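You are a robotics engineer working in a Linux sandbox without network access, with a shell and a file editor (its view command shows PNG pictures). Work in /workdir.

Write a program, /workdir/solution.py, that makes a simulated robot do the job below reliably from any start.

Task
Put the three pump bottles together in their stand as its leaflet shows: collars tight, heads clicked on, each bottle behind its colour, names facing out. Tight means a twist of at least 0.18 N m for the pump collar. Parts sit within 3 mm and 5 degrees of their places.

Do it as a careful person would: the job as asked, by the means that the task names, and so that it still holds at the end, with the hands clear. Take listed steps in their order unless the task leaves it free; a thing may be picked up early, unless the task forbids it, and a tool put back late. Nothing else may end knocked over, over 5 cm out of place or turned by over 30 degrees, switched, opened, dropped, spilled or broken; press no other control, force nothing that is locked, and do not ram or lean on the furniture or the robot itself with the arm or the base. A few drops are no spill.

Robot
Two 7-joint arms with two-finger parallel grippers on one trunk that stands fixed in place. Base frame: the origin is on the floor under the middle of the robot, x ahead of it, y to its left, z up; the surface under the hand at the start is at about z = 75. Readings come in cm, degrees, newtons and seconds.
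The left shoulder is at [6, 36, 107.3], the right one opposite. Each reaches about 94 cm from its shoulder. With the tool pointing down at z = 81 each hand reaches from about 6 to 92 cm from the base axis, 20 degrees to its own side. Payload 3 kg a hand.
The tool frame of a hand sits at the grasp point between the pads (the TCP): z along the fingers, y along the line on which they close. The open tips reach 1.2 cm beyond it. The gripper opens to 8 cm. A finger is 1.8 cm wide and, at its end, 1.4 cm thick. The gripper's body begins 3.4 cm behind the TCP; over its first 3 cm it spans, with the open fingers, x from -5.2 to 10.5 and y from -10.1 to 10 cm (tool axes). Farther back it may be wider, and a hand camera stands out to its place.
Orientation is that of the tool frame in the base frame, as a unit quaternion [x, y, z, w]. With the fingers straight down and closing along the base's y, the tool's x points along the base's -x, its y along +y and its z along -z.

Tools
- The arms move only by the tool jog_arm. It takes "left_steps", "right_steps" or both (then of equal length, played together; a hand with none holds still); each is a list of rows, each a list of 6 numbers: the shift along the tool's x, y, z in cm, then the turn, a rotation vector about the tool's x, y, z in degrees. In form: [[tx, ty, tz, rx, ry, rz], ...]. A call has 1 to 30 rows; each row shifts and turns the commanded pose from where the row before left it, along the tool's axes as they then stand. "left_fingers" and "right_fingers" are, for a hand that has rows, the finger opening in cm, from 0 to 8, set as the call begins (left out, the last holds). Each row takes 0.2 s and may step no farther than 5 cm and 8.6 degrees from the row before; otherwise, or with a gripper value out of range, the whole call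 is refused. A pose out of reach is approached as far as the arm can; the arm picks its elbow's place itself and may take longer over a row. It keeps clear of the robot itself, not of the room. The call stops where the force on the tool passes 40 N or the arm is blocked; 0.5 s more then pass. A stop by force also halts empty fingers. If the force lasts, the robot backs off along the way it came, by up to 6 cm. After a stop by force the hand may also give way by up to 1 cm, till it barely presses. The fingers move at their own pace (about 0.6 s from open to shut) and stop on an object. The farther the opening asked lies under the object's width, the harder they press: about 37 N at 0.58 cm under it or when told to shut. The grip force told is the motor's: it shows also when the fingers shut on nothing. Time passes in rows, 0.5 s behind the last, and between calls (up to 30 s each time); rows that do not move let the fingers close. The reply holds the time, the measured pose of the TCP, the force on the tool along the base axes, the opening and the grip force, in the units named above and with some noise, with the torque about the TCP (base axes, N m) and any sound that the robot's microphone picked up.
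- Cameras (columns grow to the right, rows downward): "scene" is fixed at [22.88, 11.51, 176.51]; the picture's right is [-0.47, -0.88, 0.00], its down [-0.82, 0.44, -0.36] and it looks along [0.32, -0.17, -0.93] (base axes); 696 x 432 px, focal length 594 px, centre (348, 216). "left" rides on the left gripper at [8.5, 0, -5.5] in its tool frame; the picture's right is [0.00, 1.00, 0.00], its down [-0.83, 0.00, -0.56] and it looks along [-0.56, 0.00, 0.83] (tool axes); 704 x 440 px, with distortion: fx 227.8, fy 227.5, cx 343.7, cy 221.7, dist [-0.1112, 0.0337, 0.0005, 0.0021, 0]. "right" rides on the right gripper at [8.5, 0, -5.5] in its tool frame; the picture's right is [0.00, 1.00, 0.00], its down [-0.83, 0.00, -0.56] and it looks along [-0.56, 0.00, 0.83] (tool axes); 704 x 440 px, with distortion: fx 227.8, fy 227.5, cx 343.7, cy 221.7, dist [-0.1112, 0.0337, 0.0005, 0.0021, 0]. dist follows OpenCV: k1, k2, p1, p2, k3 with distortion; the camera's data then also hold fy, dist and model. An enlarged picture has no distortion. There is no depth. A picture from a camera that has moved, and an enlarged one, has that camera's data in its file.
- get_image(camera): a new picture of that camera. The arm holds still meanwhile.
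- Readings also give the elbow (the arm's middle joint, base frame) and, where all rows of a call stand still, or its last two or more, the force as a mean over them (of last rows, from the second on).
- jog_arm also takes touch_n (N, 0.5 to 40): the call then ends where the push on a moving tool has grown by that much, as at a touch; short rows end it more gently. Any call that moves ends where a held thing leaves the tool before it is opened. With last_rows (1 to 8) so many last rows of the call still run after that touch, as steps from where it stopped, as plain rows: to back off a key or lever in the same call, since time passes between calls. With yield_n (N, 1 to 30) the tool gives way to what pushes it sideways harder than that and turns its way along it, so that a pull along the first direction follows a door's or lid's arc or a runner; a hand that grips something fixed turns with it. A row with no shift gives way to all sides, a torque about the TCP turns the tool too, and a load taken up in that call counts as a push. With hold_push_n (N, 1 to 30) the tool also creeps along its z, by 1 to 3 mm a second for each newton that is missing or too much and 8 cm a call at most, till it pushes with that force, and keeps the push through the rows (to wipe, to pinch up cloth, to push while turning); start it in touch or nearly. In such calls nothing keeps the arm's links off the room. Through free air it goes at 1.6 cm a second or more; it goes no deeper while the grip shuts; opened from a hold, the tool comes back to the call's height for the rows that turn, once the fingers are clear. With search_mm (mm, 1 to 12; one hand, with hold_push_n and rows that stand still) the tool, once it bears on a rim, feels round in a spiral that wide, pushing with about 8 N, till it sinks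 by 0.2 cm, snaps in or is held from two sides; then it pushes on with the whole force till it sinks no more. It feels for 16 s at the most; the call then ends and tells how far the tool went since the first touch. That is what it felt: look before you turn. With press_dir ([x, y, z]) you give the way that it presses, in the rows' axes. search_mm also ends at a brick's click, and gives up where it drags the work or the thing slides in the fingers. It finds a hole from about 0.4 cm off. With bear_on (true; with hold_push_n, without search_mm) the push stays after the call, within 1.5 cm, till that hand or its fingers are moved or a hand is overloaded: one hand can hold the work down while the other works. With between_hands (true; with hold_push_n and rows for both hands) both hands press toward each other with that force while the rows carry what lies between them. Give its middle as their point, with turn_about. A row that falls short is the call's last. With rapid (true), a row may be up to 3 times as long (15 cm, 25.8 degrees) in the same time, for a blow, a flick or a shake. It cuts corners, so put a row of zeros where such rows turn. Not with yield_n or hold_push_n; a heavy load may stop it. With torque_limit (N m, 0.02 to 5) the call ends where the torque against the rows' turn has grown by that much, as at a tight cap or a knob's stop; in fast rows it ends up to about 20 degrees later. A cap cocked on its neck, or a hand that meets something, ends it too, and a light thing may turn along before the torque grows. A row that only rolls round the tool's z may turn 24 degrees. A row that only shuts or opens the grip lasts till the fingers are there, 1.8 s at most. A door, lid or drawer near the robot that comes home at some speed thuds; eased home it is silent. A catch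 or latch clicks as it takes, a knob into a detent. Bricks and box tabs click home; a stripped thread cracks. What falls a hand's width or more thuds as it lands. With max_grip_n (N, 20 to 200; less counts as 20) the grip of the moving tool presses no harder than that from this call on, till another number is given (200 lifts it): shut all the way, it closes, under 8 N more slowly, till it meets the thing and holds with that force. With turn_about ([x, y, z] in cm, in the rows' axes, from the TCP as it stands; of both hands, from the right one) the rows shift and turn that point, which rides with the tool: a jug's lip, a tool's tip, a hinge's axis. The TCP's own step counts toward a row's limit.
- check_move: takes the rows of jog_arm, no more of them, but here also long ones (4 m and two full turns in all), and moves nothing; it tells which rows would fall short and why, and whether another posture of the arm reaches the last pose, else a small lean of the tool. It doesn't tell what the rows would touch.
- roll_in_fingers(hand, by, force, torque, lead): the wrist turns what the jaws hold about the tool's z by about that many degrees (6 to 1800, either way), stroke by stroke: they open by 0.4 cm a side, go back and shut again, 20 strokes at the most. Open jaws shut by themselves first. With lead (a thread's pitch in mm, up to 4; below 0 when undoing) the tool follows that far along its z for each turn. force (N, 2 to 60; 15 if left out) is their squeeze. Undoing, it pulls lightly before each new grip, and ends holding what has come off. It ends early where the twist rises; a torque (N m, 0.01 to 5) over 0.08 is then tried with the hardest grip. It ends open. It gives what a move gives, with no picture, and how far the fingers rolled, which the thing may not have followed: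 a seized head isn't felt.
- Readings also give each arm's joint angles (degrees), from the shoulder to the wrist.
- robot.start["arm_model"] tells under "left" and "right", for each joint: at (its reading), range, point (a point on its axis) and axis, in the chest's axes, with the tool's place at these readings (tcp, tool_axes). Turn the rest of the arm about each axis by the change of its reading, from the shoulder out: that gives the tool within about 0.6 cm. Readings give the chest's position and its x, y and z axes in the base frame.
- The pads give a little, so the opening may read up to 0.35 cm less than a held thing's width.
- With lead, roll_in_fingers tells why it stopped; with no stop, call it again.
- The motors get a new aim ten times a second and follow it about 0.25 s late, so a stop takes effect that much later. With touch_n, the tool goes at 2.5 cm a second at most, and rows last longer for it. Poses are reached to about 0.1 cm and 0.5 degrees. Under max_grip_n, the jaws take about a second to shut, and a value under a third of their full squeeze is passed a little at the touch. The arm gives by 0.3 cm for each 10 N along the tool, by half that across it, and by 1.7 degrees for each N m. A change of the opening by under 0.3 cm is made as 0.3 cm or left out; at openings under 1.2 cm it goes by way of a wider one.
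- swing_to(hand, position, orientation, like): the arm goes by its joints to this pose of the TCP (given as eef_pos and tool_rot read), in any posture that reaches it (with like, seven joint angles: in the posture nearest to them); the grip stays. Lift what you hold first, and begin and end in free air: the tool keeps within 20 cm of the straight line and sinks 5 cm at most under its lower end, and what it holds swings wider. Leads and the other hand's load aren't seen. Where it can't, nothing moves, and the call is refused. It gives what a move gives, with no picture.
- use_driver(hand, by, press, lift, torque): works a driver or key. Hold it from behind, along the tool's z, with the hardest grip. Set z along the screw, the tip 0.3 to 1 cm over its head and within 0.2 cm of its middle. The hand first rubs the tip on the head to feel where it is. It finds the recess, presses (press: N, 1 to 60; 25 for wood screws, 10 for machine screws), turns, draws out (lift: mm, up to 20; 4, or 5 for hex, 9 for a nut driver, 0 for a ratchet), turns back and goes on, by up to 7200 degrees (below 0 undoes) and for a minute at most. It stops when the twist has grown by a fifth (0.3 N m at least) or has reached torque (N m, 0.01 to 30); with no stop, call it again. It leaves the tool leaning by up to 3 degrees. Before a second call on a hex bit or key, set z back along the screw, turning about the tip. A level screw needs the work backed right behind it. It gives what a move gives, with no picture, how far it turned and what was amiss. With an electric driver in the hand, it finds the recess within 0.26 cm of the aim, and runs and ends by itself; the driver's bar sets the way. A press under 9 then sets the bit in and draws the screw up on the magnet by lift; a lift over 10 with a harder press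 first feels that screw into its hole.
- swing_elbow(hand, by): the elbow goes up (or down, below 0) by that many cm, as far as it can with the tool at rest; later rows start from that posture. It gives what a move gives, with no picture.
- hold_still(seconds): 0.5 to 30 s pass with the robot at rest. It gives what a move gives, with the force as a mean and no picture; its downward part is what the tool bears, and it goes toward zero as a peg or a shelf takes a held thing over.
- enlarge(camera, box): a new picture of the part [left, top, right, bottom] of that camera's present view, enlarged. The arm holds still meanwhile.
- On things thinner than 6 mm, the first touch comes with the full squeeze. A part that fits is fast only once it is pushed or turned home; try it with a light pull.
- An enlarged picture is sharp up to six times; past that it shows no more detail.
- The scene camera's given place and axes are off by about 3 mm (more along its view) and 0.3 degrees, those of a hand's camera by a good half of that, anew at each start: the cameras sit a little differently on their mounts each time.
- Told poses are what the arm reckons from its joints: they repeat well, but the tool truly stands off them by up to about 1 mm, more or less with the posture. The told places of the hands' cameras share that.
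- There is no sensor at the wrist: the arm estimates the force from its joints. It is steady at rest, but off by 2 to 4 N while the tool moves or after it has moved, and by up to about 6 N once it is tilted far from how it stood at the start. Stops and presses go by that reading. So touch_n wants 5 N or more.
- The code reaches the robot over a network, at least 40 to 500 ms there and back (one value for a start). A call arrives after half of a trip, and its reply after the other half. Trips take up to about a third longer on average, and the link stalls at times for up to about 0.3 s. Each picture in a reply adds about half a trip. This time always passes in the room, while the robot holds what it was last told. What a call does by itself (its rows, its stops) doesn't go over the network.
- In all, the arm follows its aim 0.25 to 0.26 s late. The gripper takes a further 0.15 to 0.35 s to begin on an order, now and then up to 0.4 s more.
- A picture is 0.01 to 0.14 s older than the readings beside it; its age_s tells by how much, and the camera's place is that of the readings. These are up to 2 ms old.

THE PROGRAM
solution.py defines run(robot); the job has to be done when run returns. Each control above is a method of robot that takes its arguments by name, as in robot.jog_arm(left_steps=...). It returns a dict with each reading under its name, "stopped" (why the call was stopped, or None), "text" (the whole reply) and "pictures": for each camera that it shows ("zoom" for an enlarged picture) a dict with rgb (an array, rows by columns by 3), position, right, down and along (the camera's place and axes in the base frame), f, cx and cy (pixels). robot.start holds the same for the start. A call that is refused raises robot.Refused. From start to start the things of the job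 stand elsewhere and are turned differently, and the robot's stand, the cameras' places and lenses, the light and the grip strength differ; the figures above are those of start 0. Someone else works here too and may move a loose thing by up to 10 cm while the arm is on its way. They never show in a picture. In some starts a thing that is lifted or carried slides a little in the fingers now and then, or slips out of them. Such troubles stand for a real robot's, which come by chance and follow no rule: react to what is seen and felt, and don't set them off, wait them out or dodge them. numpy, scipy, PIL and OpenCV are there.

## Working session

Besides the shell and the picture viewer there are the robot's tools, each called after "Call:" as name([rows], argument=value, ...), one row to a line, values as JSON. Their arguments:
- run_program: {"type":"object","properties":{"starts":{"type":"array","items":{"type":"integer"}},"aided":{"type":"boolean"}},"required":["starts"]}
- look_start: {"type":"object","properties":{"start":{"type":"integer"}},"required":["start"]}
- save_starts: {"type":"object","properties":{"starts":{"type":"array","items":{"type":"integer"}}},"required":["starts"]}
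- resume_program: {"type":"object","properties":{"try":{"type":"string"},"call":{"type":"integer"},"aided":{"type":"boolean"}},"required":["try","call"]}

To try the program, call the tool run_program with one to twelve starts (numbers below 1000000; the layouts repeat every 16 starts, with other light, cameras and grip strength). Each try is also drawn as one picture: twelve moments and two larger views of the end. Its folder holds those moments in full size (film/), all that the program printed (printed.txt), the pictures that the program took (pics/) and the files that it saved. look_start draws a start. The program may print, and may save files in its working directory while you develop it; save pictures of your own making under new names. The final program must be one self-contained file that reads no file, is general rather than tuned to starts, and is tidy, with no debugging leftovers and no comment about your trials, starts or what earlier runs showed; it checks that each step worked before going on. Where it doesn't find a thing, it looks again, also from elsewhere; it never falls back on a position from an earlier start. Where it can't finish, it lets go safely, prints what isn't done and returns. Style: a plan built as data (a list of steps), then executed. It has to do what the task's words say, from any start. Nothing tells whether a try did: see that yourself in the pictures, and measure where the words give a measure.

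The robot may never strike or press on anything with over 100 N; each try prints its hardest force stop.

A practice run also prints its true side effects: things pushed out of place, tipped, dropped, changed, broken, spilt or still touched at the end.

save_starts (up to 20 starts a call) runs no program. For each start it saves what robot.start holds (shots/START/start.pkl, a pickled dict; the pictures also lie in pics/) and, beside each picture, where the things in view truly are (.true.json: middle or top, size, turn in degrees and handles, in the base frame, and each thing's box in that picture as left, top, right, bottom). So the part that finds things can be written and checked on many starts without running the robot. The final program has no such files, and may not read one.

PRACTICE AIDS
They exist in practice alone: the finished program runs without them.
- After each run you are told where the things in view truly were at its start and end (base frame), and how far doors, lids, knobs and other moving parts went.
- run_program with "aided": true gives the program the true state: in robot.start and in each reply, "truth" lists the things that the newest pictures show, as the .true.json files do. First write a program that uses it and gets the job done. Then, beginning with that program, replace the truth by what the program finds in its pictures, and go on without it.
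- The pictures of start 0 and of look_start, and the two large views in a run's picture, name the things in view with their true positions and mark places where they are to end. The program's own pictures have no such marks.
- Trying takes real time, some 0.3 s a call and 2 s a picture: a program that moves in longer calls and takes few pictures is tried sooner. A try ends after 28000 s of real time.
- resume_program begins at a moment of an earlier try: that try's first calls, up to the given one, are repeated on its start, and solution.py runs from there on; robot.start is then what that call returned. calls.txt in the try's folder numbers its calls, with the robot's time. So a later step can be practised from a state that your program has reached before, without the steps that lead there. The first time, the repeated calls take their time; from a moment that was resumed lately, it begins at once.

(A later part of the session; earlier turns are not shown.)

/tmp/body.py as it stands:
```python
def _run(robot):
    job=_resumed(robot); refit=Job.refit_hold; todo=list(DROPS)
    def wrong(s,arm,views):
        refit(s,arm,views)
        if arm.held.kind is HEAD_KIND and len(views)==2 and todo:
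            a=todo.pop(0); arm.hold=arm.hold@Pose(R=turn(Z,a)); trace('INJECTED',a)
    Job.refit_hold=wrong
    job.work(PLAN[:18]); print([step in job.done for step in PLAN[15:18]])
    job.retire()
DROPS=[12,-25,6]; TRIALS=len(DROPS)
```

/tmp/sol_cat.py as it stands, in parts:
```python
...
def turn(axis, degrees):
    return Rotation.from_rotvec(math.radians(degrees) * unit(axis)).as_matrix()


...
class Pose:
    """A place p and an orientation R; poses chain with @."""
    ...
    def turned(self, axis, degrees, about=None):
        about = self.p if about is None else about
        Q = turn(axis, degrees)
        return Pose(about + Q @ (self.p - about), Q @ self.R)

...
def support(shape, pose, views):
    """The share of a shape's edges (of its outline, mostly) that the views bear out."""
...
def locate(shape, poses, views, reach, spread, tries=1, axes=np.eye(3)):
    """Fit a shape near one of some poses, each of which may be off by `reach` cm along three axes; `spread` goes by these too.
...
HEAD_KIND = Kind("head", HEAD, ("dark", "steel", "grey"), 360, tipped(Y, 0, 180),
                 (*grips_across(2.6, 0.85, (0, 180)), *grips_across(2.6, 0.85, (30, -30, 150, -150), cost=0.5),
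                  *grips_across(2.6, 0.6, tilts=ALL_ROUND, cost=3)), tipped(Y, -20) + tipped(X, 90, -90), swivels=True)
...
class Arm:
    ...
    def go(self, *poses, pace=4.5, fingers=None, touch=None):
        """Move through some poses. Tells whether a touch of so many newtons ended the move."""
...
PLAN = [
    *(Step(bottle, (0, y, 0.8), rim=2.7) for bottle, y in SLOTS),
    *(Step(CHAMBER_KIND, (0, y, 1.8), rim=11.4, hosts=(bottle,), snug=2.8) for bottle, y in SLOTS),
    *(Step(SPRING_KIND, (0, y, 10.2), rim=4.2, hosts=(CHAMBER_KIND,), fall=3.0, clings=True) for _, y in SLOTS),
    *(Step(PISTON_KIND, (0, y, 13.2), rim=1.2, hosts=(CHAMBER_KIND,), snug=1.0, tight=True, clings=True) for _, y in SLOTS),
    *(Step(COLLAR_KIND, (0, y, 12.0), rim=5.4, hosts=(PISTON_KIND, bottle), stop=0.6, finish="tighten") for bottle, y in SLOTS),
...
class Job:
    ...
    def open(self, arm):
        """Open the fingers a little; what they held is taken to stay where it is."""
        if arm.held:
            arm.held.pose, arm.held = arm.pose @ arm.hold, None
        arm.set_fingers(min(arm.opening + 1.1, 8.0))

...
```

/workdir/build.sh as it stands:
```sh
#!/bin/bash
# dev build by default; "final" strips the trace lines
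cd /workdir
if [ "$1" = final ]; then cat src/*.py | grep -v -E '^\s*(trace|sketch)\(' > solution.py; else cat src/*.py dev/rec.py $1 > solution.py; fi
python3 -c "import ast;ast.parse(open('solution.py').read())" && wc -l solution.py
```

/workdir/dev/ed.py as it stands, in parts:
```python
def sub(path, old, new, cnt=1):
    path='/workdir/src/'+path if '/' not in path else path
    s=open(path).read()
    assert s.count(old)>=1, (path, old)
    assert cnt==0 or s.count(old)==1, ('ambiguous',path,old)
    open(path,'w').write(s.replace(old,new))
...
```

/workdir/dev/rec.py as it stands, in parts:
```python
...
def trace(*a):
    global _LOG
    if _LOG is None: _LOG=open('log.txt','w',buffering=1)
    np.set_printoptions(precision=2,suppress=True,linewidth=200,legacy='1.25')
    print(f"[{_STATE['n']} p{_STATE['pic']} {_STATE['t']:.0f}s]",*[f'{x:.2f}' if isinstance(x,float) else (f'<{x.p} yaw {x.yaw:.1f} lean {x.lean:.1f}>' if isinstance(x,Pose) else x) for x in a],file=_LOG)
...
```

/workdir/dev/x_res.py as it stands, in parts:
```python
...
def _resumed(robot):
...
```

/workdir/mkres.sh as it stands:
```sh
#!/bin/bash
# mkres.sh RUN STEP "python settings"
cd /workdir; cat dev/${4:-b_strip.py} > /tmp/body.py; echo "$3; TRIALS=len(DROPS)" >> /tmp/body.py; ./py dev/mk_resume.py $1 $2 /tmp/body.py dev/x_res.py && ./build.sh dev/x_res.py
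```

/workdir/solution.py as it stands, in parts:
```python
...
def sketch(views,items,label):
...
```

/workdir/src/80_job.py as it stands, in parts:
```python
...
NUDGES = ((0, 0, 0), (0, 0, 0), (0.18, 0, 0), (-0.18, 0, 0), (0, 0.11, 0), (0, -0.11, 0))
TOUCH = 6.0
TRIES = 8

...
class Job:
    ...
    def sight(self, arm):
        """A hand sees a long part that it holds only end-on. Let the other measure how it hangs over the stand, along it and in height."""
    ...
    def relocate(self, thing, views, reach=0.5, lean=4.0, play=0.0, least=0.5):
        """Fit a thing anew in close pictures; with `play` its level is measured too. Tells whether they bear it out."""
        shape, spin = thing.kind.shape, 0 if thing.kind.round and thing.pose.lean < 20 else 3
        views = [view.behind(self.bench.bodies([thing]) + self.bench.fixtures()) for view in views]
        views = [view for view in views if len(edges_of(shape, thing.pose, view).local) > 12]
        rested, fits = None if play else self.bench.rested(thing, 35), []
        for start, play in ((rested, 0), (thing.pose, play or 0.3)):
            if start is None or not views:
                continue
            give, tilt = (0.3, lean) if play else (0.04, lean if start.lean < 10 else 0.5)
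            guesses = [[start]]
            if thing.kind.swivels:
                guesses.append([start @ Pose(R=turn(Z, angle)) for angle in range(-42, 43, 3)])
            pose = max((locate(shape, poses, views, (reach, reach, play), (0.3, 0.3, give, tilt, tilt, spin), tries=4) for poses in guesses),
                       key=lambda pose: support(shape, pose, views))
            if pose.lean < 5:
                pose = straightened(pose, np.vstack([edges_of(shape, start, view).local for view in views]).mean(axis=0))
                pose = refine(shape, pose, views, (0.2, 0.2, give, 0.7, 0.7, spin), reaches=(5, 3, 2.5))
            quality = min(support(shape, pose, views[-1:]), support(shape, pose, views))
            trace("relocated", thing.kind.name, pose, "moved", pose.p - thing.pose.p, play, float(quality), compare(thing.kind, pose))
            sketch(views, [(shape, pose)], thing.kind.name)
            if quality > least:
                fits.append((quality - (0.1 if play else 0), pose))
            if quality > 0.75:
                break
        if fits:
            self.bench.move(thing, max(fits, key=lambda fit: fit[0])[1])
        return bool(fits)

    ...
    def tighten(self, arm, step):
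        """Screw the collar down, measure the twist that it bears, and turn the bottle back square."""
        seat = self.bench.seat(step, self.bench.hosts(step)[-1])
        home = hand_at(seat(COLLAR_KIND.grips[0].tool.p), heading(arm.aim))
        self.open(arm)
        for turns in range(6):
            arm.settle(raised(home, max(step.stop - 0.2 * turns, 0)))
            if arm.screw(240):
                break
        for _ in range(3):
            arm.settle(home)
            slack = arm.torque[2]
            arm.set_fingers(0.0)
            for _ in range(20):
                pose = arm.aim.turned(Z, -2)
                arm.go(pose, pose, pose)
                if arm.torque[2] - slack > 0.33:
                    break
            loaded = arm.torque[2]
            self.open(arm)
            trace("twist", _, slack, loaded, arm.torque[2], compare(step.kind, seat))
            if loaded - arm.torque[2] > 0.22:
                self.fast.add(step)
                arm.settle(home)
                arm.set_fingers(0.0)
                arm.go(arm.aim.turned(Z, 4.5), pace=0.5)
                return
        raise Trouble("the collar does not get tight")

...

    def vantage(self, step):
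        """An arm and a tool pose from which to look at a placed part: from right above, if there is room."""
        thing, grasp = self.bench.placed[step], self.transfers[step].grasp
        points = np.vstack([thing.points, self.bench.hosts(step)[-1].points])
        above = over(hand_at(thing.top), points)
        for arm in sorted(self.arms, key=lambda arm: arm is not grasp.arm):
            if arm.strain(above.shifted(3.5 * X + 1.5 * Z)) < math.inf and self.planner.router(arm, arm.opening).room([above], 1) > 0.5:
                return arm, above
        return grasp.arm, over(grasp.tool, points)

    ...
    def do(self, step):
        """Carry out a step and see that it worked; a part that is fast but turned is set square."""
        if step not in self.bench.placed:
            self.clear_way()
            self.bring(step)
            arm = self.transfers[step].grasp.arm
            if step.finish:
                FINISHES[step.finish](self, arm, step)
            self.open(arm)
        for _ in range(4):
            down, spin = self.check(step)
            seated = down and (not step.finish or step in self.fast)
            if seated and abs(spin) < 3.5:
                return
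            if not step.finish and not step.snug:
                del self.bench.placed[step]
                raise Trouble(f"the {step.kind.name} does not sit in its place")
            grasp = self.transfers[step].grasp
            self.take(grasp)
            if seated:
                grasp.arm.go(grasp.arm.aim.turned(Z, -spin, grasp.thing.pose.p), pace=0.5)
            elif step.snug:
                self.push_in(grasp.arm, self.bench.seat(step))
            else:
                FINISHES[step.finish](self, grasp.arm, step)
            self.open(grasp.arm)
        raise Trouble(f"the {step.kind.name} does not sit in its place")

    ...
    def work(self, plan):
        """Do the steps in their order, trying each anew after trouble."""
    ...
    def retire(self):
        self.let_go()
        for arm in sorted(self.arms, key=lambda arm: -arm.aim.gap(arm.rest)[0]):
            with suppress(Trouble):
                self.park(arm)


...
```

Call:
resume_program(try="runs/032_start144", call=840)

```text
start 144: the program crashed; ended at 1395 s after 170 calls; force stops 0; side effects: none; picture: runs/039_start144/film.png
truly, at the start (base frame, cm): refill bottle middle [66.0, 8.5, 82.4], turned -90.0 degrees; pump chamber middle [66.0, -26.5, 82.5], turned -90.0 degrees; pump spring middle [51.9, 2.8, 77.7], turned -165.0 degrees; pump piston middle [56.8, 5.5, 78.3], turned -48.0 degrees; refill bottle middle [66.0, 16.9, 82.4], turned -86.0 degrees; pump chamber middle [66.0, -34.0, 82.5], turned -90.0 degrees; pump spring middle [41.2, 20.8, 77.7], turned 23.0 degrees; pump piston middle [40.6, 17.7, 78.3], turned -146.0 degrees; refill bottle middle [65.5, 26.5, 82.4], turned -82.0 degrees; pump chamber middle [66.0, -41.5, 82.5], turned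 -90.0 degrees; pump spring middle [60.6, 16.4, 77.7], turned 20.0 degrees; pump piston middle [48.1, 5.2, 78.3], turned -31.0 degrees; drip tray middle [46.5, -10.5, 77.0], turned -54.0 degrees; name strip middle [43.5, 16.0, 77.6], turned -90.0 degrees; pump collar middle [57.0, -26.5, 77.6], turned -90.0 degrees; pump head middle [47.1, -26.5, 77.2], turned -90.0 degrees
truly, at the end (base frame, cm): refill bottle middle [63.7, -1.6, 83.2], turned -86.0 degrees; pump chamber middle [63.7, -1.6, 84.3], turned -81.0 degrees; pump spring middle [63.6, -16.4, 87.9], turned -163.0 degrees; pump piston middle [63.7, -9.0, 91.5], turned -122.0 degrees; refill bottle middle [63.7, -9.0, 83.2], turned -90.0 degrees; pump chamber middle [63.6, -9.0, 84.3], turned -85.0 degrees; pump spring middle [63.7, -1.7, 87.9], turned 32.0 degrees; pump piston middle [63.7, -1.6, 91.5], turned -129.0 degrees; refill bottle middle [63.6, -16.4, 83.2], turned -90.0 degrees; pump spring middle [63.7, -9.0, 87.9], turned 25.0 degrees; pump piston middle [63.7, -16.4, 91.5], turned -31.0 degrees; drip tray middle [46.5, -10.5, 77.0], turned -54.0 degrees; name strip middle [43.5, 16.0, 77.6], turned -90.0 degrees; pump collar middle [63.7, -1.6, 89.6], turned -97.0 degrees; pump head middle [62.3, -1.6, 93.7], turned -90.0 degrees; pump collar middle [63.7, -9.0, 89.6], turned -99.0 degrees
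=0.6, cost=6.75, flush=False), Grip(tool=<<run_path>.Pose object at 0x7f2b19cf3950>, width=0.6, cost=6.5, flush=False), Grip(tool=<<run_path>.Pose object at 0x7f2b19cf3a70>, width=0.6, cost=6.8, flush=False), Grip(tool=<<run_path>.Pose object at 0x7f2b19cf3b90>, width=0.6, cost=7.1, flush=False), Grip(tool=<<run_path>.Pose object at 0x7f2b19cf3cb0>, width=0.6, cost=7.25, flush=False), Grip(tool=<<run_path>.Pose object at 0x7f2b19cf3dd0>, width=0.6, cost=7.0, flush=False), Grip(tool=<<run_path>.Pose object at 0x7f2b19cf3ef0>, width=0.6, cost=7.3, flush=False), Grip(tool=<<run_path>.Pose object at 0x7f2b19cf3fb0>, width=0.6, cost=7.6, flush=False), Grip(tool=<<run_path>.Pose object at 0x7f2b19cf36b0>, width=0.6, cost=7.75, flush=False), Grip(tool=<<run_path>.Pose object at 0x7f2b19cec110>, width=0.6, cost=7.5, flush=False), Grip(tool=<<run_path>.Pose object at 0x7f2b19cf43b0>, width=0.6, cost=7.8, flush=False), Grip(tool=<<run_path>.Pose object at 0x7f2b19cf44d0>, width=0.6, cost=8.1, flush=False), Grip(tool=<<run_path>.Pose object at 0x7f2b19cf45f0>, width=0.6, cost=8.25, flush=False), Grip(tool=<<run_path>.Pose object at 0x7f2b19cf4710>, width=0.6, cost=6.5, flush=False), Grip(tool=<<run_path>.Pose object at 0x7f2b19cf4830>, width=0.6, cost=6.8, flush=False), Grip(tool=<<run_path>.Pose object at 0x7f2b19cf4950>, width=0.6, cost=7.1, flush=False), Grip(tool=<<run_path>.Pose object at 0x7f2b19cf4a70>, width=0.6, cost=7.25, flush=False), Grip(tool=<<run_path>.Pose object at 0x7f2b19cf4b90>, width=0.6, cost=7.0, flush=False), Grip(tool=<<run_path>.Pose object at 0x7f2b19cf4cb0>, width=0.6, cost=7.3, flush=False), Grip(tool=<<run_path>.Pose object at 0x7f2b19cf4dd0>, width=0.6, cost=7.6, flush=False), Grip(tool=<<run_path>.Pose object at 0x7f2b19cf4ef0>, width=0.6, cost=7.75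, flush=False), Grip(tool=<<run_path>.Pose object at 0x7f2b19cf5010>, width=0.6, cost=7.5, flush=False), Grip(tool=<<run_path>.Pose object at 0x7f2b19cf5130>, width=0.6, cost=7.8, flush=False), Grip(tool=<<run_path>.Pose object at 0x7f2b19cf5250>, width=0.6, cost=8.1, flush=False), Grip(tool=<<run_path>.Pose object at 0x7f2b19cf5370>, width=0.6, cost=8.25, flush=False)), leans=(array([[ 0.87,  0.  ,  0.5 ],
       [ 0.  ,  1.  ,  0.  ],
       [-0.5 ,  0.  ,  0.87]]), array([[ 0.5 ,  0.  ,  0.87],
       [ 0.  ,  1.  ,  0.  ],
       [-0.87,  0.  ,  0.5 ]])), stands=False, crisp=True, swivels=False),), stop=0.0, fall=0.0, snug=1.0, draw=0.0, proud=0.28, tight=True, clings=True, finish=None)
```

```bash
cd /workdir && cut -c1-220 runs/039_start144/log.txt | grep -v "press \|settled\|route" | head -90
```

```text
[9 p3 1195s] calibrated right <[0.06 0.18 0.1 ] yaw -0.1 lean 0.1> [0.98 1.   0.95]
[17 p6 1203s] calibrated left <[ 0.17 -0.08 -0.55] yaw 0.1 lean 0.0> [0.98 0.85 0.99]
[18 p6 1207s] STEP click on the head (left)
[35 p14 1228s] found stand [(0.36, [63.7, -9.1, 76.4], 1), (0.15, [63.7, -2.4, 76.4], 1)]
[36 p14 1228s] transfer head <[ 48.36 -26.46  76.4 ] yaw 0.3 lean 0.0> right cost 0.00 open 4.20 height 0.00
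[43 p16 1239s] relocated head <[ 48.44 -26.47  76.17] yaw 0.1 lean 0.3> moved [ 0.09 -0.01 -0.23] 0 0.96 
[51 p16 1250s] gripped head 2.48 [-0.4 -0.7  1. ]
[62 p20 1260s] hold head kept [ 0.05 -0.   -0.01] 0.22 slid [ 0.06 -0.   -0.02] 0.24 [0.94 0.94] 
[62 p20 1260s] INJECTED 12
[62 p20 1260s] relocated piston <[63.66 -1.59 89.45] yaw -0.1 lean 0.3> moved [-0.16 -0.02  0.06] 0 0.54 
[62 p20 1260s] relocated piston <[63.66 -1.59 89.42] yaw -0.1 lean 0.3> moved [-0.16 -0.02  0.03] 0.30 0.53 
[62 p20 1260s] relocated collar <[63.64 -1.62 88.13] yaw -0.1 lean 0.4> moved [-0.09 -0.11  0.08] 0 0.82 
[66 p20 1267s] inserted head height 0.97 end 1.00 [0.1 0.1 2.2] 
[92 p22 1296s] relocated collar <[63.64 -1.58 88.16] yaw -0.1 lean 0.4> moved [-0.01  0.03  0.04] 0 0.64 
[92 p22 1296s] relocated collar <[63.64 -1.58 87.93] yaw -0.1 lean 0.6> moved [-0.01  0.04 -0.2 ] 0.30 0.68 
[92 p22 1296s] relocated head <[63.67 -1.57 92.53] yaw -12.3 lean 0.7> moved [0.05 0.01 0.02] 1.05 0.94 
[92 p22 1296s] CHECK click on the head (left) <[0.05 0.01 0.02] yaw -12.2 lean 0.7> spin -12.18 end 0.03
[99 p24 1308s] relocated head <[63.62 -1.57 92.62] yaw -12.3 lean 0.5> moved [-0.05 -0.    0.09] 0 0.89 
[106 p24 1318s] gripped head 2.48 [-0.4 -0.8  0.5]
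[116 p26 1326s] relocated collar <[63.6  -1.58 88.11] yaw -0.1 lean 0.2> moved [-0.03  0.01 -0.05] 0 0.82 
[116 p26 1326s] relocated head <[63.63 -1.58 92.58] yaw -0.3 lean 0.6> moved [0.02 0.   0.11] 1.05 0.93 
[116 p26 1326s] CHECK click on the head (left) <[0.02 0.   0.11] yaw -0.2 lean 0.6> spin -0.21 end 0.13
[116 p26 1326s] STEP click on the head (middle)
[117 p26 1326s] transfer head <[ 48.33 -33.95  76.39] yaw 0.4 lean 0.0> right cost 0.00 open 4.20 height 0.00
[126 p28 1341s] relocated head <[ 48.47 -33.98  76.11] yaw 0.0 lean 0.2> moved [ 0.14 -0.03 -0.28] 0 0.95 
[133 p28 1351s] gripped head 2.48 [-0.1 -0.7  1.2]
[144 p32 1361s] hold head kept [ 0.01  0.   -0.06] 0.46 slid [-0.01  0.   -0.05] 0.38 [0.94 0.95] 
[144 p32 1361s] INJECTED -25
[144 p32 1361s] relocated piston <[63.61 -8.95 89.44] yaw -75.1 lean 0.2> moved [-0.04 -0.01  0.09] 0 0.40 
[144 p32 1361s] relocated piston <[63.6  -8.96 89.5 ] yaw -75.1 lean 0.2> moved [-0.04 -0.01  0.15] 0.30 0.39 
[144 p32 1361s] TROUBLE click on the head (middle) the piston is not where it was
[144 p32 1361s] STEP put in the piston (middle)
[147 p33 1367s] hold head kept [ 0. -0.  0.] 0.74 slid [-0.02  0.    0.02] 25.00 [0.54 0.95] 
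[150 p33 1372s] stop right stopped in row 4 (right hand): the force on the tool changed by as much as was asked; the  [ 48.49 -33.98  78.17] for [ 48.45 -33.97  78.02] [1.6 0.2 1.8]
[170 p41 1395s] found stand [(0.36, [63.7, -9.0, 76.4], 1), (0.15, [63.7, -2.4, 76.3], 1)]
[170 p41 1395s] Traceback (most recent call last):
  File "solution.py", line 2214, in run
    try: _run(_Rec(robot))
         ~~~~^^^^^^^^^^^^^
  File "solution.py", line 2298, in _run
    job.work(PLAN[:18]); print([step in job.done for step in PLAN[15:18]])
    ~~~~~~~~^^^^^^^^^^^
  File "solution.py", line 2157, in work
    self.do(step)
    ~~~~~~~^^^^^^
  File "solution.py", line 2270, in _do2
    try: return _do(s,step)
                ~~~^^^^^^^^
  File "solution.py", line 2100, in do
    down, spin = self.check(step)
                 ~~~~~~~~~~^^^^^^
  File "solution.py", line 2061, in check
    bench, thing, transfer = self.bench, self.bench.placed[step], self.transfers[step]
                                                                  ~~~~~~~~~~~~~~^^^^^^
KeyError: Step(kind=Kind(name='piston', shape=<<run_path>.Shape object at 0x7f2b1a0836e0>, paints=('teal',), period=15, rests=(array([[1., 0., 0.],
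       [0., 1., 0.],
       [0., 0., 1.]]), array([[-0.09,  0.  ,  1.  ],
       [ 0.  ,  1.  ,  0.  ],
       [-1.  ,  0.  , -0.09]]), array([[-1.,  0.,  0.],
       [ 0.,  1.,  0.],
       [-0.,  0., -1.]])), grips=(Grip(tool=<<run_path>.Pose object at 0x7f2b19d17170>, width=0.8, cost=0.0, flush=False), Grip(tool=<<run_path>.Pose object at 0x7f2b19d17530>, width=0.8, cost=0.5, flush=False), Grip(too
       [ 0.  ,  1.  ,  0.  ],
       [-0.5 ,  0.  ,  0.87]]), array([[ 0.5 ,  0.  ,  0.87],
       [ 0.  ,  1.  ,  0.  ],
       [-0.87,  0.  ,  0.5 ]])), stands=True, crisp=True, swivels=False), seat=(0, 0, 13.2), rim=1.2, hosts=(Kind(name='chamber', shape=<<run_path>.Shape object at 0x7f2b19c90f50>, paints=('white', 'grey'), period=15, re
       [0., 1., 0.],
       [0., 0., 1.]]), array([[ 0.09,  0.  ,  1.  ],
       [ 0.  ,  1.  ,  0.  ],
       [-1.  ,  0.  ,  0.09]])), grips=(Grip(tool=<<run_path>.Pose object at 0x7f2b19ce4470>, width=1.95, cost=0.0, flush=False), Grip(tool=<<run_path>.Pose object at 0x7f2b19ce4830>, width=1.95, cost=0.5, flush=False), 
       [ 0.  ,  1.  ,  0.  ],
       [-0.5 ,  0.  ,  0.87]]), array([[ 0.5 ,  0.  ,  0.87],
       [ 0.  ,  1.  ,  0.  ],
       [-0.87,  0.  ,  0.5 ]])), stands=False, crisp=True, swivels=False),), stop=0.0, fall=0.0, snug=1.0, draw=0.0, proud=0.28, tight=True, clings=True, finish=None)
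```

```bash
cd /workdir && python3 - <<'EOF'
import glob,re,collections,numpy as np
D=collections.defaultdict(list)
for f in glob.glob('runs/0[23][028]_*/log.txt'):
    if not re.search('/0(28|30|32)_',f): continue
    step=None; prev=None
    for l in open(f):
        m=re.search(r'STEP (?:put in|tighten|click on) the (.*?)( \(|$)',l.rstrip())
        if m: step=m[1].split()[-1]
        m=re.match(r'\[(\d+) .*relocated (.*?) <.* (\S+) (\d\.\d\d) *$',l)
        if m:
            key=(step,m[2].split()[-1]); q=float(m[4])
            if prev==(m[1],key): D[key][-1]=max(D[key][-1],q)
            else: D[key].append(q)
            prev=(m[1],key)
for k,v in D.items(): print(k,len(v),np.sort(v)[:5],np.median(v))
EOF
ls runs/039_start144/*.jpg; python3 - <<'EOF'
import cv2,glob,numpy as np
fs=[f for f in sorted(glob.glob('/workdir/runs/039_start144/*.jpg')) if 'piston' in f]
cv2.imwrite('/workdir/v/a.png',cv2.resize(np.vstack([cv2.imread(f) for f in (fs[0],fs[2])]),None,fx=0.8,fy=0.8))
EOF
```

```text
('bottle', 'bottle') 226 [0.27 0.36 0.8  0.82 0.83] 0.91
('bottle', 'stand') 220 [0.76 0.8  0.81 0.81 0.81] 0.9
('chamber', 'chamber') 217 [0.78 0.79 0.81 0.81 0.82] 0.91
('chamber', 'bottle') 216 [0.27 0.3  0.3  0.52 0.53] 0.88
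('spring', 'spring') 110 [0.69 0.74 0.74 0.75 0.77] 0.96
('spring', 'chamber') 212 [0.66 0.67 0.7  0.77 0.79] 0.93
('piston', 'piston') 214 [0.73 0.85 0.86 0.89 0.89] 0.94
('piston', 'chamber') 213 [0.52 0.59 0.61 0.63 0.64] 0.91
('collar', 'collar') 221 [0.07 0.09 0.14 0.17 0.56] 0.83
('collar', 'piston') 107 [0.88 0.89 0.9  0.9  0.91] 0.95
('collar', 'bottle') 211 [0.44 0.48 0.61 0.64 0.71] 0.92
('collar', 'stand') 104 [0.92 0.93 0.93 0.93 0.94] 0.96
('head', 'head') 218 [0.15 0.74 0.76 0.77 0.8 ] 0.92
('head', 'piston') 102 [0.74 0.76 0.77 0.77 0.79] 0.89
('head', 'collar') 209 [0.75 0.75 0.76 0.76 0.76] 0.82
('tray', 'tray') 80 [0.91 0.91 0.91 0.92 0.92] 0.96
('tray', 'stand') 74 [0.81 0.87 0.88 0.88 0.9 ] 0.94
('strip', 'strip') 70 [0.91 0.92 0.92 0.93 0.94] 0.98
('strip', 'stand') 73 [0.64 0.76 0.78 0.8  0.8 ] 0.93
('bottle', 'spring') 3 [0.91 0.95 0.99] 0.95
('bottle', 'piston') 3 [0.96 0.97 0.97] 0.97
runs/039_start144/k001_p16_head.jpg
runs/039_start144/k002_p20_held_head.jpg
runs/039_start144/k003_p20_piston.jpg
runs/039_start144/k004_p20_piston.jpg
runs/039_start144/k005_p20_collar.jpg
runs/039_start144/k006_p22_collar.jpg
runs/039_start144/k007_p22_collar.jpg
runs/039_start144/k008_p22_head.jpg
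runs/039_start144/k009_p24_head.jpg
runs/039_start144/k010_p26_collar.jpg
runs/039_start144/k011_p26_head.jpg
runs/039_start144/k012_p28_head.jpg
runs/039_start144/k013_p32_held_head.jpg
runs/039_start144/k014_p32_piston.jpg
runs/039_start144/k015_p32_piston.jpg
runs/039_start144/k016_p33_held_head.jpg
```

View /workdir/v/a.png

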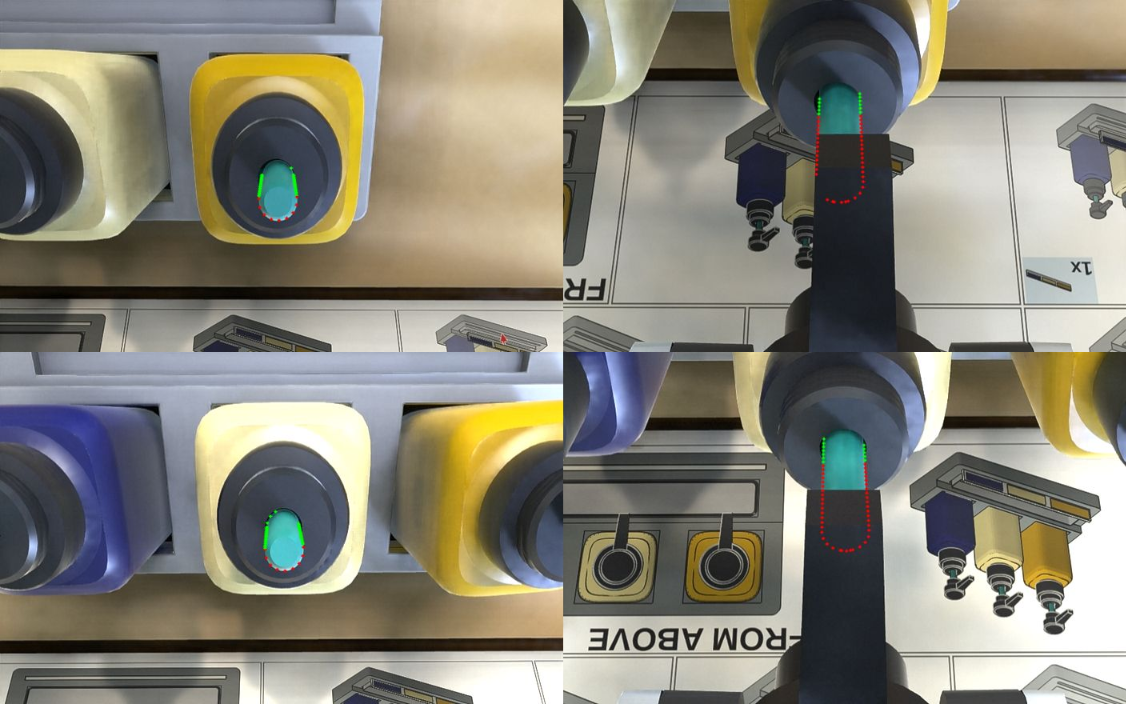

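```bash
cd /workdir && cat > /tmp/fix2.py <<'EOF'
from ed import sub
sub('80_job.py','''            pose = max((locate(shape, poses, views, (reach, reach, play), (0.3, 0.3, give, tilt, tilt, spin), tries=4) for poses in guesses),
                       key=lambda pose: support(shape, pose, views))
''','''            found = [locate(shape, poses, views, (reach, reach, play), (0.3, 0.3, give, tilt, tilt, spin), tries=4) for poses in guesses]
            pose = max(found, key=lambda pose: support(shape, pose, views))
''')
sub('80_job.py','''                grasp.arm.go(grasp.arm.aim.turned(Z, -spin, grasp.thing.pose.p), pace=0.5)
''','''                self.set_square(grasp, spin)
''')
sub('80_job.py','''    def vantage(self, step):
''','''    def set_square(self, grasp, spin):
        """Turn a gripped part back by its spin. One that swivels drags its bottle along, so it goes too far by that much, and back."""
        beyond = math.copysign(POCKET_PLAY, spin) * grasp.thing.kind.swivels
        for angle in (-spin - beyond, beyond):
            grasp.arm.go(grasp.arm.aim.turned(Z, angle, grasp.thing.pose.p), pace=0.5)

    def vantage(self, step):
''')
sub('80_job.py','''arm.go(arm.aim.turned(Z, 4.5), pace=0.5)''','''arm.go(arm.aim.turned(Z, POCKET_PLAY), pace=0.5)''')
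sub('80_job.py','''TOUCH = 6.0
''','''POCKET_PLAY = 4.5   # degrees that a bottle can turn either way in the stand
TOUCH = 6.0
''')
EOF
./py /tmp/fix2.py; cat > dev/b_head.py <<'EOF'
def _run(robot):
    job=_resumed(robot); sight=Job.sight; todo=list(DROPS)
    def wrong(s,arm):
        sight(s,arm)
        if arm.held.kind is HEAD_KIND and todo:
            a=todo.pop(0); arm.hold=arm.hold@Pose(R=turn(Z,a)); trace('INJECTED',a)
    Job.sight=wrong
    job.work(PLAN[:18]); print([step in job.done for step in PLAN[15:18]])
    job.retire()
EOF
./mkres.sh 032_start144 15 "DROPS=[12,-25,5]" b_head.py; awk 'length>140' <(cat src/*.py | grep -v -E '^\s*(trace|sketch)\(')
```

```text
call 840
2307 solution.py
```

Call:
resume_program(try="runs/032_start144", call=840)

```text
start 144: the program ran to its end; ended at 1554 s after 285 calls; force stops 0; side effects: none; picture: runs/040_start144/film.png
truly, at the start (base frame, cm): refill bottle middle [66.0, 8.5, 82.4], turned -90.0 degrees; pump chamber middle [66.0, -26.5, 82.5], turned -90.0 degrees; pump spring middle [51.9, 2.8, 77.7], turned -165.0 degrees; pump piston middle [56.8, 5.5, 78.3], turned -48.0 degrees; refill bottle middle [66.0, 16.9, 82.4], turned -86.0 degrees; pump chamber middle [66.0, -34.0, 82.5], turned -90.0 degrees; pump spring middle [41.2, 20.8, 77.7], turned 23.0 degrees; pump piston middle [40.6, 17.7, 78.3], turned -146.0 degrees; refill bottle middle [65.5, 26.5, 82.4], turned -82.0 degrees; pump chamber middle [66.0, -41.5, 82.5], turned -90.0 degrees; pump spring middle [60.6, 16.4, 77.7], turned 20.0 degrees; pump piston middle [48.1, 5.2, 78.3], turned -31.0 degrees; drip tray middle [46.5, -10.5, 77.0], turned -54.0 degrees; name strip middle [43.5, 16.0, 77.6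], turned -90.0 degrees; pump collar middle [57.0, -26.5, 77.6], turned -90.0 degrees; pump head middle [47.1, -26.5, 77.2], turned -90.0 degrees
truly, at the end (base frame, cm): refill bottle middle [63.7, -1.7, 83.2], turned -90.0 degrees; pump piston middle [63.7, -9.0, 91.5], turned -147.0 degrees; refill bottle middle [63.7, -9.0, 83.2], turned -90.0 degrees; pump piston middle [63.8, -1.6, 91.5], turned -129.0 degrees; refill bottle middle [63.6, -16.4, 83.2], turned -90.0 degrees; pump piston middle [63.7, -16.4, 91.5], turned -31.0 degrees; drip tray middle [46.5, -10.5, 77.0], turned -54.0 degrees; name strip middle [43.5, 16.0, 77.6], turned -90.0 degrees; pump collar middle [63.7, -1.7, 89.6], turned -102.0 degrees; pump head middle [62.4, -1.7, 93.6], turned -90.0 degrees; pump collar middle [63.7, -9.0, 89.6], turned -99.0 degrees; pump head middle [62.3, -9.0, 93.7], turned -90.0 degrees; pump collar middle [63.6, -16.4, 89.6], turned -80.0 degrees; pump head middle [62.3, -16.4, 93.7], turned -90.0 degrees
truly, parts that move: navy bottle lid turns from 0 (shut) to 150 (open) degrees: -0 at the start, -0 to -0 on the way, -0 at the end
[True, True, True]
```

```bash
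cd /workdir && grep "CHECK\|INJECT\|TROUBLE\|calibrated" runs/040_start144/log.txt | cut -c1-160; grep -h "^\[.*board" runs/032_start1{45,48,50}/log.txt; ./mkres.sh 032_start150 15 "DROPS=[-12,20,-6]" b_head.py
```

```text
[9 p3 1195s] calibrated right <[0.05 0.18 0.1 ] yaw -0.1 lean 0.1> [0.99 0.99 0.96]
[17 p6 1206s] calibrated left <[ 0.17 -0.08 -0.55] yaw 0.1 lean 0.0> [0.97 0.84 0.98]
[62 p20 1262s] INJECTED 12
[93 p22 1300s] CHECK click on the head (left) <[ 0.09 -0.04 -0.11] yaw -12.2 lean 0.4> spin -12.22 end -0.10
[116 p26 1331s] CHECK click on the head (left) <[0.06 0.02 0.09] yaw 0.2 lean 0.3> spin 0.18 end 0.09
[142 p32 1364s] INJECTED -25
[175 p34 1405s] CHECK click on the head (middle) <[-0.03  0.04  0.04] yaw 25.0 lean 0.7> spin 25.01 end 0.05
[203 p38 1441s] CHECK click on the head (middle) <[-0.05 -0.01  0.08] yaw 0.1 lean 0.3> spin 0.11 end 0.08
[231 p44 1479s] INJECTED 5
[258 p46 1511s] CHECK click on the head (right) <[-0.07  0.1   0.04] yaw -4.6 lean 0.2> spin -4.64 end 0.05
[283 p50 1543s] CHECK click on the head (right) <[-0.02  0.11  0.06] yaw -0.1 lean 0.2> spin -0.13 end 0.06
[8 p4 6s] board <[65.51 -8.86 76.28] yaw -0.0 lean 0.0> 0.90
[8 p4 6s] board <[ 65.58 -14.29  76.38] yaw -0.1 lean 0.0> 0.89
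[8 p4 5s] board <[65.59  1.18 76.47] yaw 0.1 lean 0.0> 0.90
call 936
2307 solution.py
```

Call:
resume_program(try="runs/032_start150", call=936)

```text
start 150: the program ran to its end; ended at 1627 s after 297 calls; force stops 0; side effects: none; picture: runs/041_start150/film.png
truly, at the start (base frame, cm): refill bottle middle [76.0, 18.5, 82.4], turned -90.0 degrees; pump chamber middle [76.0, -16.5, 82.5], turned -90.0 degrees; pump spring middle [61.6, 13.8, 77.7], turned -60.0 degrees; pump piston middle [68.7, 44.2, 75.6], turned -25.0 degrees; refill bottle middle [76.0, 26.9, 82.4], turned -86.0 degrees; pump chamber middle [76.0, -24.0, 82.5], turned -90.0 degrees; pump spring middle [52.4, 0.3, 77.7], turned -175.0 degrees; pump piston middle [48.5, 14.6, 77.1], turned 1.0 degrees; refill bottle middle [76.0, 35.3, 82.4], turned -93.0 degrees; pump chamber middle [76.0, -31.5, 82.5], turned -90.0 degrees; pump spring middle [64.5, 39.9, 77.7], turned -99.0 degrees; pump piston middle [64.7, 27.2, 78.3], turned -143.0 degrees; drip tray middle [56.0, 1.0, 77.0], turned -90.0 degrees; name strip middle [53.5, 26.0, 77.6], turned -90.0 degrees; pump collar middle [67.0, -16.5, 77.6], turned -90.0 degrees; pump head middle [57.1, -16.5, 77.2], turned -90.0 degrees
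truly, at the end (base frame, cm): refill bottle middle [73.7, 8.4, 83.2], turned -94.0 degrees; pump chamber middle [73.7, 8.4, 84.3], turned -93.0 degrees; pump spring middle [73.7, 0.9, 87.9], turned -13.0 degrees; pump piston middle [73.6, 8.4, 91.5], turned -80.0 degrees; refill bottle middle [73.7, 1.0, 83.2], turned -90.0 degrees; pump chamber middle [73.7, 0.9, 84.3], turned -88.0 degrees; pump spring middle [73.8, -6.3, 87.9], turned -173.0 degrees; pump piston middle [73.6, -6.4, 91.5], turned -5.0 degrees; refill bottle middle [73.7, -6.3, 83.2], turned -90.0 degrees; pump chamber middle [73.7, -6.3, 84.3], turned -91.0 degrees; pump spring middle [73.8, 8.4, 87.9], turned -102.0 degrees; pump piston middle [73.7, 1.0, 91.5], turned -140.0 degrees; drip tray middle [56.0, 1.0, 77.0], turned -90.0 degrees; name strip middle [53.5, 26.0, 77.6], turned -90.0 degrees; pump collar middle [73.7, 8.4, 89.6], turned -176.0 degrees; pump head middle [72.1, 8.4, 93.5], turned -89.0 degrees
[True, True, True]
```

```bash
cd /workdir && ./build.sh final && grep -v "route\|settled" runs/041_start150/log.txt | cut -c1-170 | sed -n 1,62p; grep "CHECK\|TROUBLE" runs/041_start150/log.txt | cut -c1-160; grep "CHECK tighten" runs/032_start150/log.txt | cut -c1-160
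```

```text
2162 solution.py
[9 p3 1255s] calibrated right <[ 0.14  0.09 -0.01] yaw 0.1 lean 0.1> [0.97 0.97 0.97]
[17 p6 1262s] calibrated left <[-0.07 -0.16 -0.24] yaw -0.2 lean 0.1> [0.92 0.92 0.97]
[18 p6 1265s] STEP click on the head (left)
[35 p14 1283s] found stand [(0.34, [73.8, 1.0, 76.4], 1), (0.13, [73.9, 8.2, 76.3], 1)]
[37 p14 1293s] transfer head <[ 58.54 -16.49  76.33] yaw 0.1 lean 0.0> left cost 0.00 open 4.20 height 0.00
[44 p16 1301s] relocated head <[ 58.52 -16.5   76.17] yaw 0.1 lean 0.4> moved [-0.02 -0.01 -0.15] 0 0.94 
[52 p16 1312s] gripped head 2.51 [-1.   0.2  0. ]
[63 p20 1320s] hold head kept [-0.04  0.01 -0.1 ] 0.72 slid [-0.08  0.   -0.08] 0.80 [0.96 0.95] 
[63 p20 1320s] relocated piston <[73.64  8.36 89.4 ] yaw -59.8 lean 0.2> moved [-0.44 -0.04  0.17] 0 0.90 
[63 p20 1320s] relocated collar <[73.69  8.37 88.14] yaw -14.8 lean 0.3> moved [ 0.06 -0.07  0.11] 0 0.85 
[63 p20 1320s] INJECTED -12
[70 p20 1331s] inserted head height 1.00 end 1.00 [-0.9  1.  -0.1] 
[71 p20 1332s] press [73.64  8.34 95.45] [-1.1  1.2  1.8] False
[72 p20 1333s] press [73.63  8.35 95.39] [-1.1  1.4  3. ] False
[73 p20 1334s] press [73.64  8.34 95.32] [-1.1  1.5  5.4] False
[74 p20 1335s] press [73.65  8.33 95.31] [-1.1  1.5  6.2] False
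[75 p20 1337s] press [73.65  8.34 95.25] [-0.6  1.4  6.9] False
[76 p20 1338s] press [73.67  8.33 95.17] [1.1 0.1 7.4] False
[77 p20 1339s] press [73.7   8.32 95.13] [-2.5  1.4 10.1] False
[78 p20 1340s] press [73.67  8.33 95.1 ] [-1.3  0.9 11.2] False
[79 p20 1341s] press [73.67  8.33 95.08] [-1.3  0.9 12.8] False
[80 p20 1343s] press [73.7   8.32 95.05] [-2.2  0.7 13.5] False
[81 p20 1344s] press [73.62  8.36 95.01] [-1.2  0.6 14.4] False
[82 p20 1345s] press [73.66  8.34 94.98] [-2.6  1.3 16.4] False
[83 p20 1346s] press [73.65  8.34 94.96] [-1.7  1.8 18.3] False
[84 p20 1347s] press [73.69  8.32 94.92] [-1.7  1.1 19.5] False
[85 p20 1349s] press [73.68  8.33 94.92] [-1.6  1.1 20.9] False
[86 p20 1350s] press [73.68  8.33 94.89] [-1.9  1.4 22.3] False
[87 p20 1351s] press [73.63  8.36 94.51] [ 0.   0.1 18.1] True
[97 p22 1359s] relocated collar <[73.72  8.37 88.14] yaw -14.8 lean 0.4> moved [ 0.04 -0.   -0.  ] 0 0.62 
[97 p22 1359s] relocated collar <[73.77  8.37 87.93] yaw -14.9 lean 0.4> moved [ 0.08 -0.   -0.21] 0.30 0.67 
[97 p22 1359s] relocated head <[73.77  8.38 92.49] yaw 12.3 lean 0.5> moved [0.06 0.   0.01] 1.05 0.94 
[97 p22 1359s] CHECK click on the head (left) <[0.06 0.   0.01] yaw 12.1 lean 0.5> spin 12.14 end 0.01
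[104 p24 1373s] relocated head <[73.76  8.35 92.52] yaw 12.4 lean 0.4> moved [-0.01 -0.02  0.03] 0 0.89 
[112 p24 1385s] gripped head 2.48 [0.7 0.4 0.9]
[123 p26 1393s] relocated collar <[73.72  8.41 88.11] yaw -14.8 lean 0.5> moved [-0.    0.04 -0.02] 0 0.80 
[123 p26 1393s] relocated head <[73.52  8.42 92.55] yaw 0.7 lean 1.6> moved [-0.19  0.04  0.09] 1.05 0.91 
[123 p26 1393s] CHECK click on the head (left) <[-0.16 -0.08  0.1 ] yaw 0.5 lean 1.6> spin 0.53 end 0.12
[123 p26 1393s] STEP click on the head (middle)
[126 p26 1406s] transfer head <[ 58.63 -21.58  76.35] yaw 73.1 lean 0.0> right cost 0.00 open 4.20 height 0.00
[133 p28 1414s] relocated head <[ 58.59 -21.65  76.13] yaw 73.0 lean 0.3> moved [-0.04 -0.07 -0.22] 0 0.95 
[141 p28 1425s] gripped head 2.48 [-0.2  0.5 -0.5]
[152 p32 1433s] hold head kept [-0.02 -0.02 -0.03] 0.38 slid [-0.07 -0.02 -0.  ] 0.19 [0.93 0.93] 
[152 p32 1433s] relocated piston <[73.65  0.9  89.3 ] yaw 0.1 lean 0.9> moved [ 0.04 -0.01  0.03] 0 0.91 
[152 p32 1433s] relocated collar <[73.63  0.96 87.99] yaw 0.2 lean 0.4> moved [ 0.01  0.02 -0.07] 0 0.87 
[152 p32 1433s] INJECTED 20
[159 p32 1444s] inserted head height 1.08 end 1.00 [ 1.5 -0.4  2.5] 
[160 p32 1445s] press [73.61  0.99 95.41] [ 1.1 -0.5  4. ] False
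[161 p32 1446s] press [73.63  0.98 95.4 ] [ 1.1 -0.6  4.6] False
[162 p32 1448s] press [73.65  0.95 95.32] [ 0.1 -0.7  5. ] False
[163 p32 1449s] press [73.63  0.99 95.28] [-0.1 -1.3  6.2] False
[164 p32 1450s] press [73.69  0.97 95.21] [-0.4 -2.5  6.5] False
[165 p32 1451s] press [73.66  1.   95.2 ] [ 0.  -2.7  7.5] False
[166 p32 1452s] press [73.65  1.02 95.17] [ 0.9 -2.8  8.8] False
[167 p32 1454s] press [73.64  1.03 95.14] [ 0.7 -2.6 10.5] False
[168 p32 1455s] press [73.63  0.99 95.1 ] [ 0.7 -1.9 12.1] False
[169 p32 1456s] press [73.66  1.05 95.05] [-0.7 -1.5 13.3] False
[170 p32 1457s] press [73.65  1.03 95.02] [-0.2 -0.7 15. ] False
[171 p32 1458s] press [73.65  1.02 95.01] [-0.2 -0.7 15.3] False
[172 p32 1460s] press [73.65  1.02 94.97] [-0.3 -0.7 16.5] False
[173 p32 1461s] press [73.63  1.   94.93] [ 0.1 -0.2 17.8] False
[174 p32 1462s] press [73.66  1.03 94.91] [-0.4 -0.7 19.6] False
[97 p22 1359s] CHECK click on the head (left) <[0.06 0.   0.01] yaw 12.1 lean 0.5> spin 12.14 end 0.01
[123 p26 1393s] CHECK click on the head (left) <[-0.16 -0.08  0.1 ] yaw 0.5 lean 1.6> spin 0.53 end 0.12
[187 p34 1473s] CHECK click on the head (middle) <[-0.01 -0.01  0.08] yaw -20.1 lean 0.9> spin -20.15 end 0.09
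[213 p38 1508s] CHECK click on the head (middle) <[0.01 0.01 0.06] yaw 0.6 lean 0.4> spin 0.65 end 0.07
[271 p46 1580s] CHECK click on the head (right) <[ 0.06  0.14 -0.04] yaw 6.4 lean 0.6> spin 6.37 end -0.04
[295 p50 1613s] CHECK click on the head (right) <[-0.38  0.09  0.12] yaw 0.2 lean 1.2> spin 0.16 end 0.13
[753 p123 908s] CHECK tighten the collar (left) <[-0.04 -0.   -0.05] yaw -15.0 lean 0.7> spin 0.11 end -0.05
[858 p132 1095s] CHECK tighten the collar (middle) <[-0.07 -0.05 -0.04] yaw -0.0 lean 0.4> spin 1.61 end -0.03
[936 p141 1246s] CHECK tighten the collar (right) <[ 0.02  0.05 -0.1 ] yaw 0.0 lean 0.5> spin -0.38 end -0.10
```

```bash
cd /workdir && ./build.sh final && python3 dev/lint.py && python3 -c "import solution; print(len(solution.PLAN))" && grep -c "_resumed\|_pickle\|sketch(\| trace(" solution.py; cp solution.py /tmp/final_B.py; md5sum solution.py; diff /tmp/final_A.py solution.py
```

```text
2162 solution.py
unused def run
True False False open( ['def open(self, arm):']
longest [137, 137, 137, 137, 137, 137, 138, 138, 139, 139, 140, 140] 0
20
0
5f10586bbdc5b1179ab756f0ad84f802  solution.py
641a642
>     swivels: bool = False   # whether it is round but for a small part, so that its turn has to be searched for
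689c690
<                   *grips_across(2.6, 0.6, tilts=ALL_ROUND, cost=3)), tipped(Y, -20) + tipped(X, 90, -90))
---
>                   *grips_across(2.6, 0.6, tilts=ALL_ROUND, cost=3)), tipped(Y, -20) + tipped(X, 90, -90), swivels=True)
884c885
<         self.held, self.hold, self.calibrated = None, None, False
---
>         self.held, self.hold = None, None
1080,1084c1081,1087
<     def calibrate(self):
<         """Find from the picture of the open fingers how the camera sits on the hand. Tells how well that went."""
<         lines = finger_lines(self.opening)
<         view = self.own(self.look_at(self.pose(np.vstack([1.35 * lines.points, lines.points]))))
<         view.screens = []
---
>     def calibrate(self, poses):
>         """Find how the camera sits on the hand, from pictures of the open fingers at some poses with unlike backgrounds."""
>         lines, views = finger_lines(self.opening), []
>         for pose in poses:
>             self.go(pose)
>             views.append(self.own(self.look_at(self.pose(np.vstack([1.35 * lines.points, lines.points])))))
>             views[-1].screens = []
1086,1089c1089,1091
<         pose = Pose(shifts[edge_scores(lines, Pose(), shifts, [view], 2.0).argmax()])
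<         pose = refine(lines, pose, [view], (0.3, 0.3, 0.3, 0, 0, 0.3), frame=self.mount, reaches=(5, 3, 2.5, 2.5))
<         quality = support(lines, pose, [view])
<         if quality > 0.7:
---
>         pose = Pose(shifts[edge_scores(lines, Pose(), shifts, views, 2.0).argmax()])
>         pose = refine(lines, pose, views, (0.3, 0.3, 0.3, 0, 0, 0.3), frame=self.mount, reaches=(5, 3, 2.5, 2.5))
>         if support(lines, pose, views) > 0.7:
1091d1092
<         return quality > 0.7
1557a1559
> POCKET_PLAY = 4.5   # degrees that a bottle can turn either way in the stand
1661a1664
>             arm.calibrate([arm.aim, hand_at((42, 28 * arm.sign, 112), tilt=5), hand_at((48, 22 * arm.sign, 112), tilt=15)])
1666d1668
<                 arm.calibrated = arm.calibrated or arm.calibrate()
1669c1671
<             if quality > 0.7 and all(arm.calibrated for arm in self.arms):
---
>             if quality > 0.7:
1759c1761,1765
<             pose = locate(shape, [start], views, (reach, reach, play), (0.3, 0.3, give, tilt, tilt, spin), tries=4)
---
>             guesses = [[start]]
>             if thing.kind.swivels:
>                 guesses.append([start @ Pose(R=turn(Z, angle)) for angle in range(-42, 43, 3)])
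>             found = [locate(shape, poses, views, (reach, reach, play), (0.3, 0.3, give, tilt, tilt, spin), tries=4) for poses in guesses]
>             pose = max(found, key=lambda pose: support(shape, pose, views))
1773c1779
<         """Measure how the held thing sits in the fingers; it may have slid, twisted or swung."""
---
>         """Measure how the held thing sits in the fingers; it may have slid, twisted or swung, even between the pictures."""
1785c1791,1793
<         if max(qualities) < 0.45:
---
>         if support(shape, hold, views[-1:]) < support(shape, hold, views[:1]) - (0.1 if kind.crisp else 0.25):
>             self.refit_hold(arm, views[-1:])
>         elif max(qualities) < 0.45:
1787c1795,1796
<         arm.hold = hold
---
>         else:
>             arm.hold = hold
2001c2010
<                 arm.go(arm.aim.turned(Z, 4.5), pace=0.5)
---
>                 arm.go(arm.aim.turned(Z, POCKET_PLAY), pace=0.5)
2012a2022,2027
>     def set_square(self, grasp, spin):
>         """Turn a gripped part back by its spin. One that swivels drags its bottle along, so it goes too far by that much, and back."""
>         beyond = math.copysign(POCKET_PLAY, spin) * grasp.thing.kind.swivels
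>         for angle in (-spin - beyond, beyond):
>             grasp.arm.go(grasp.arm.aim.turned(Z, angle, grasp.thing.pose.p), pace=0.5)
> 
2073c2088
<                 grasp.arm.go(grasp.arm.aim.turned(Z, -spin, grasp.thing.pose.p), pace=0.5)
---
>                 self.set_square(grasp, spin)
```

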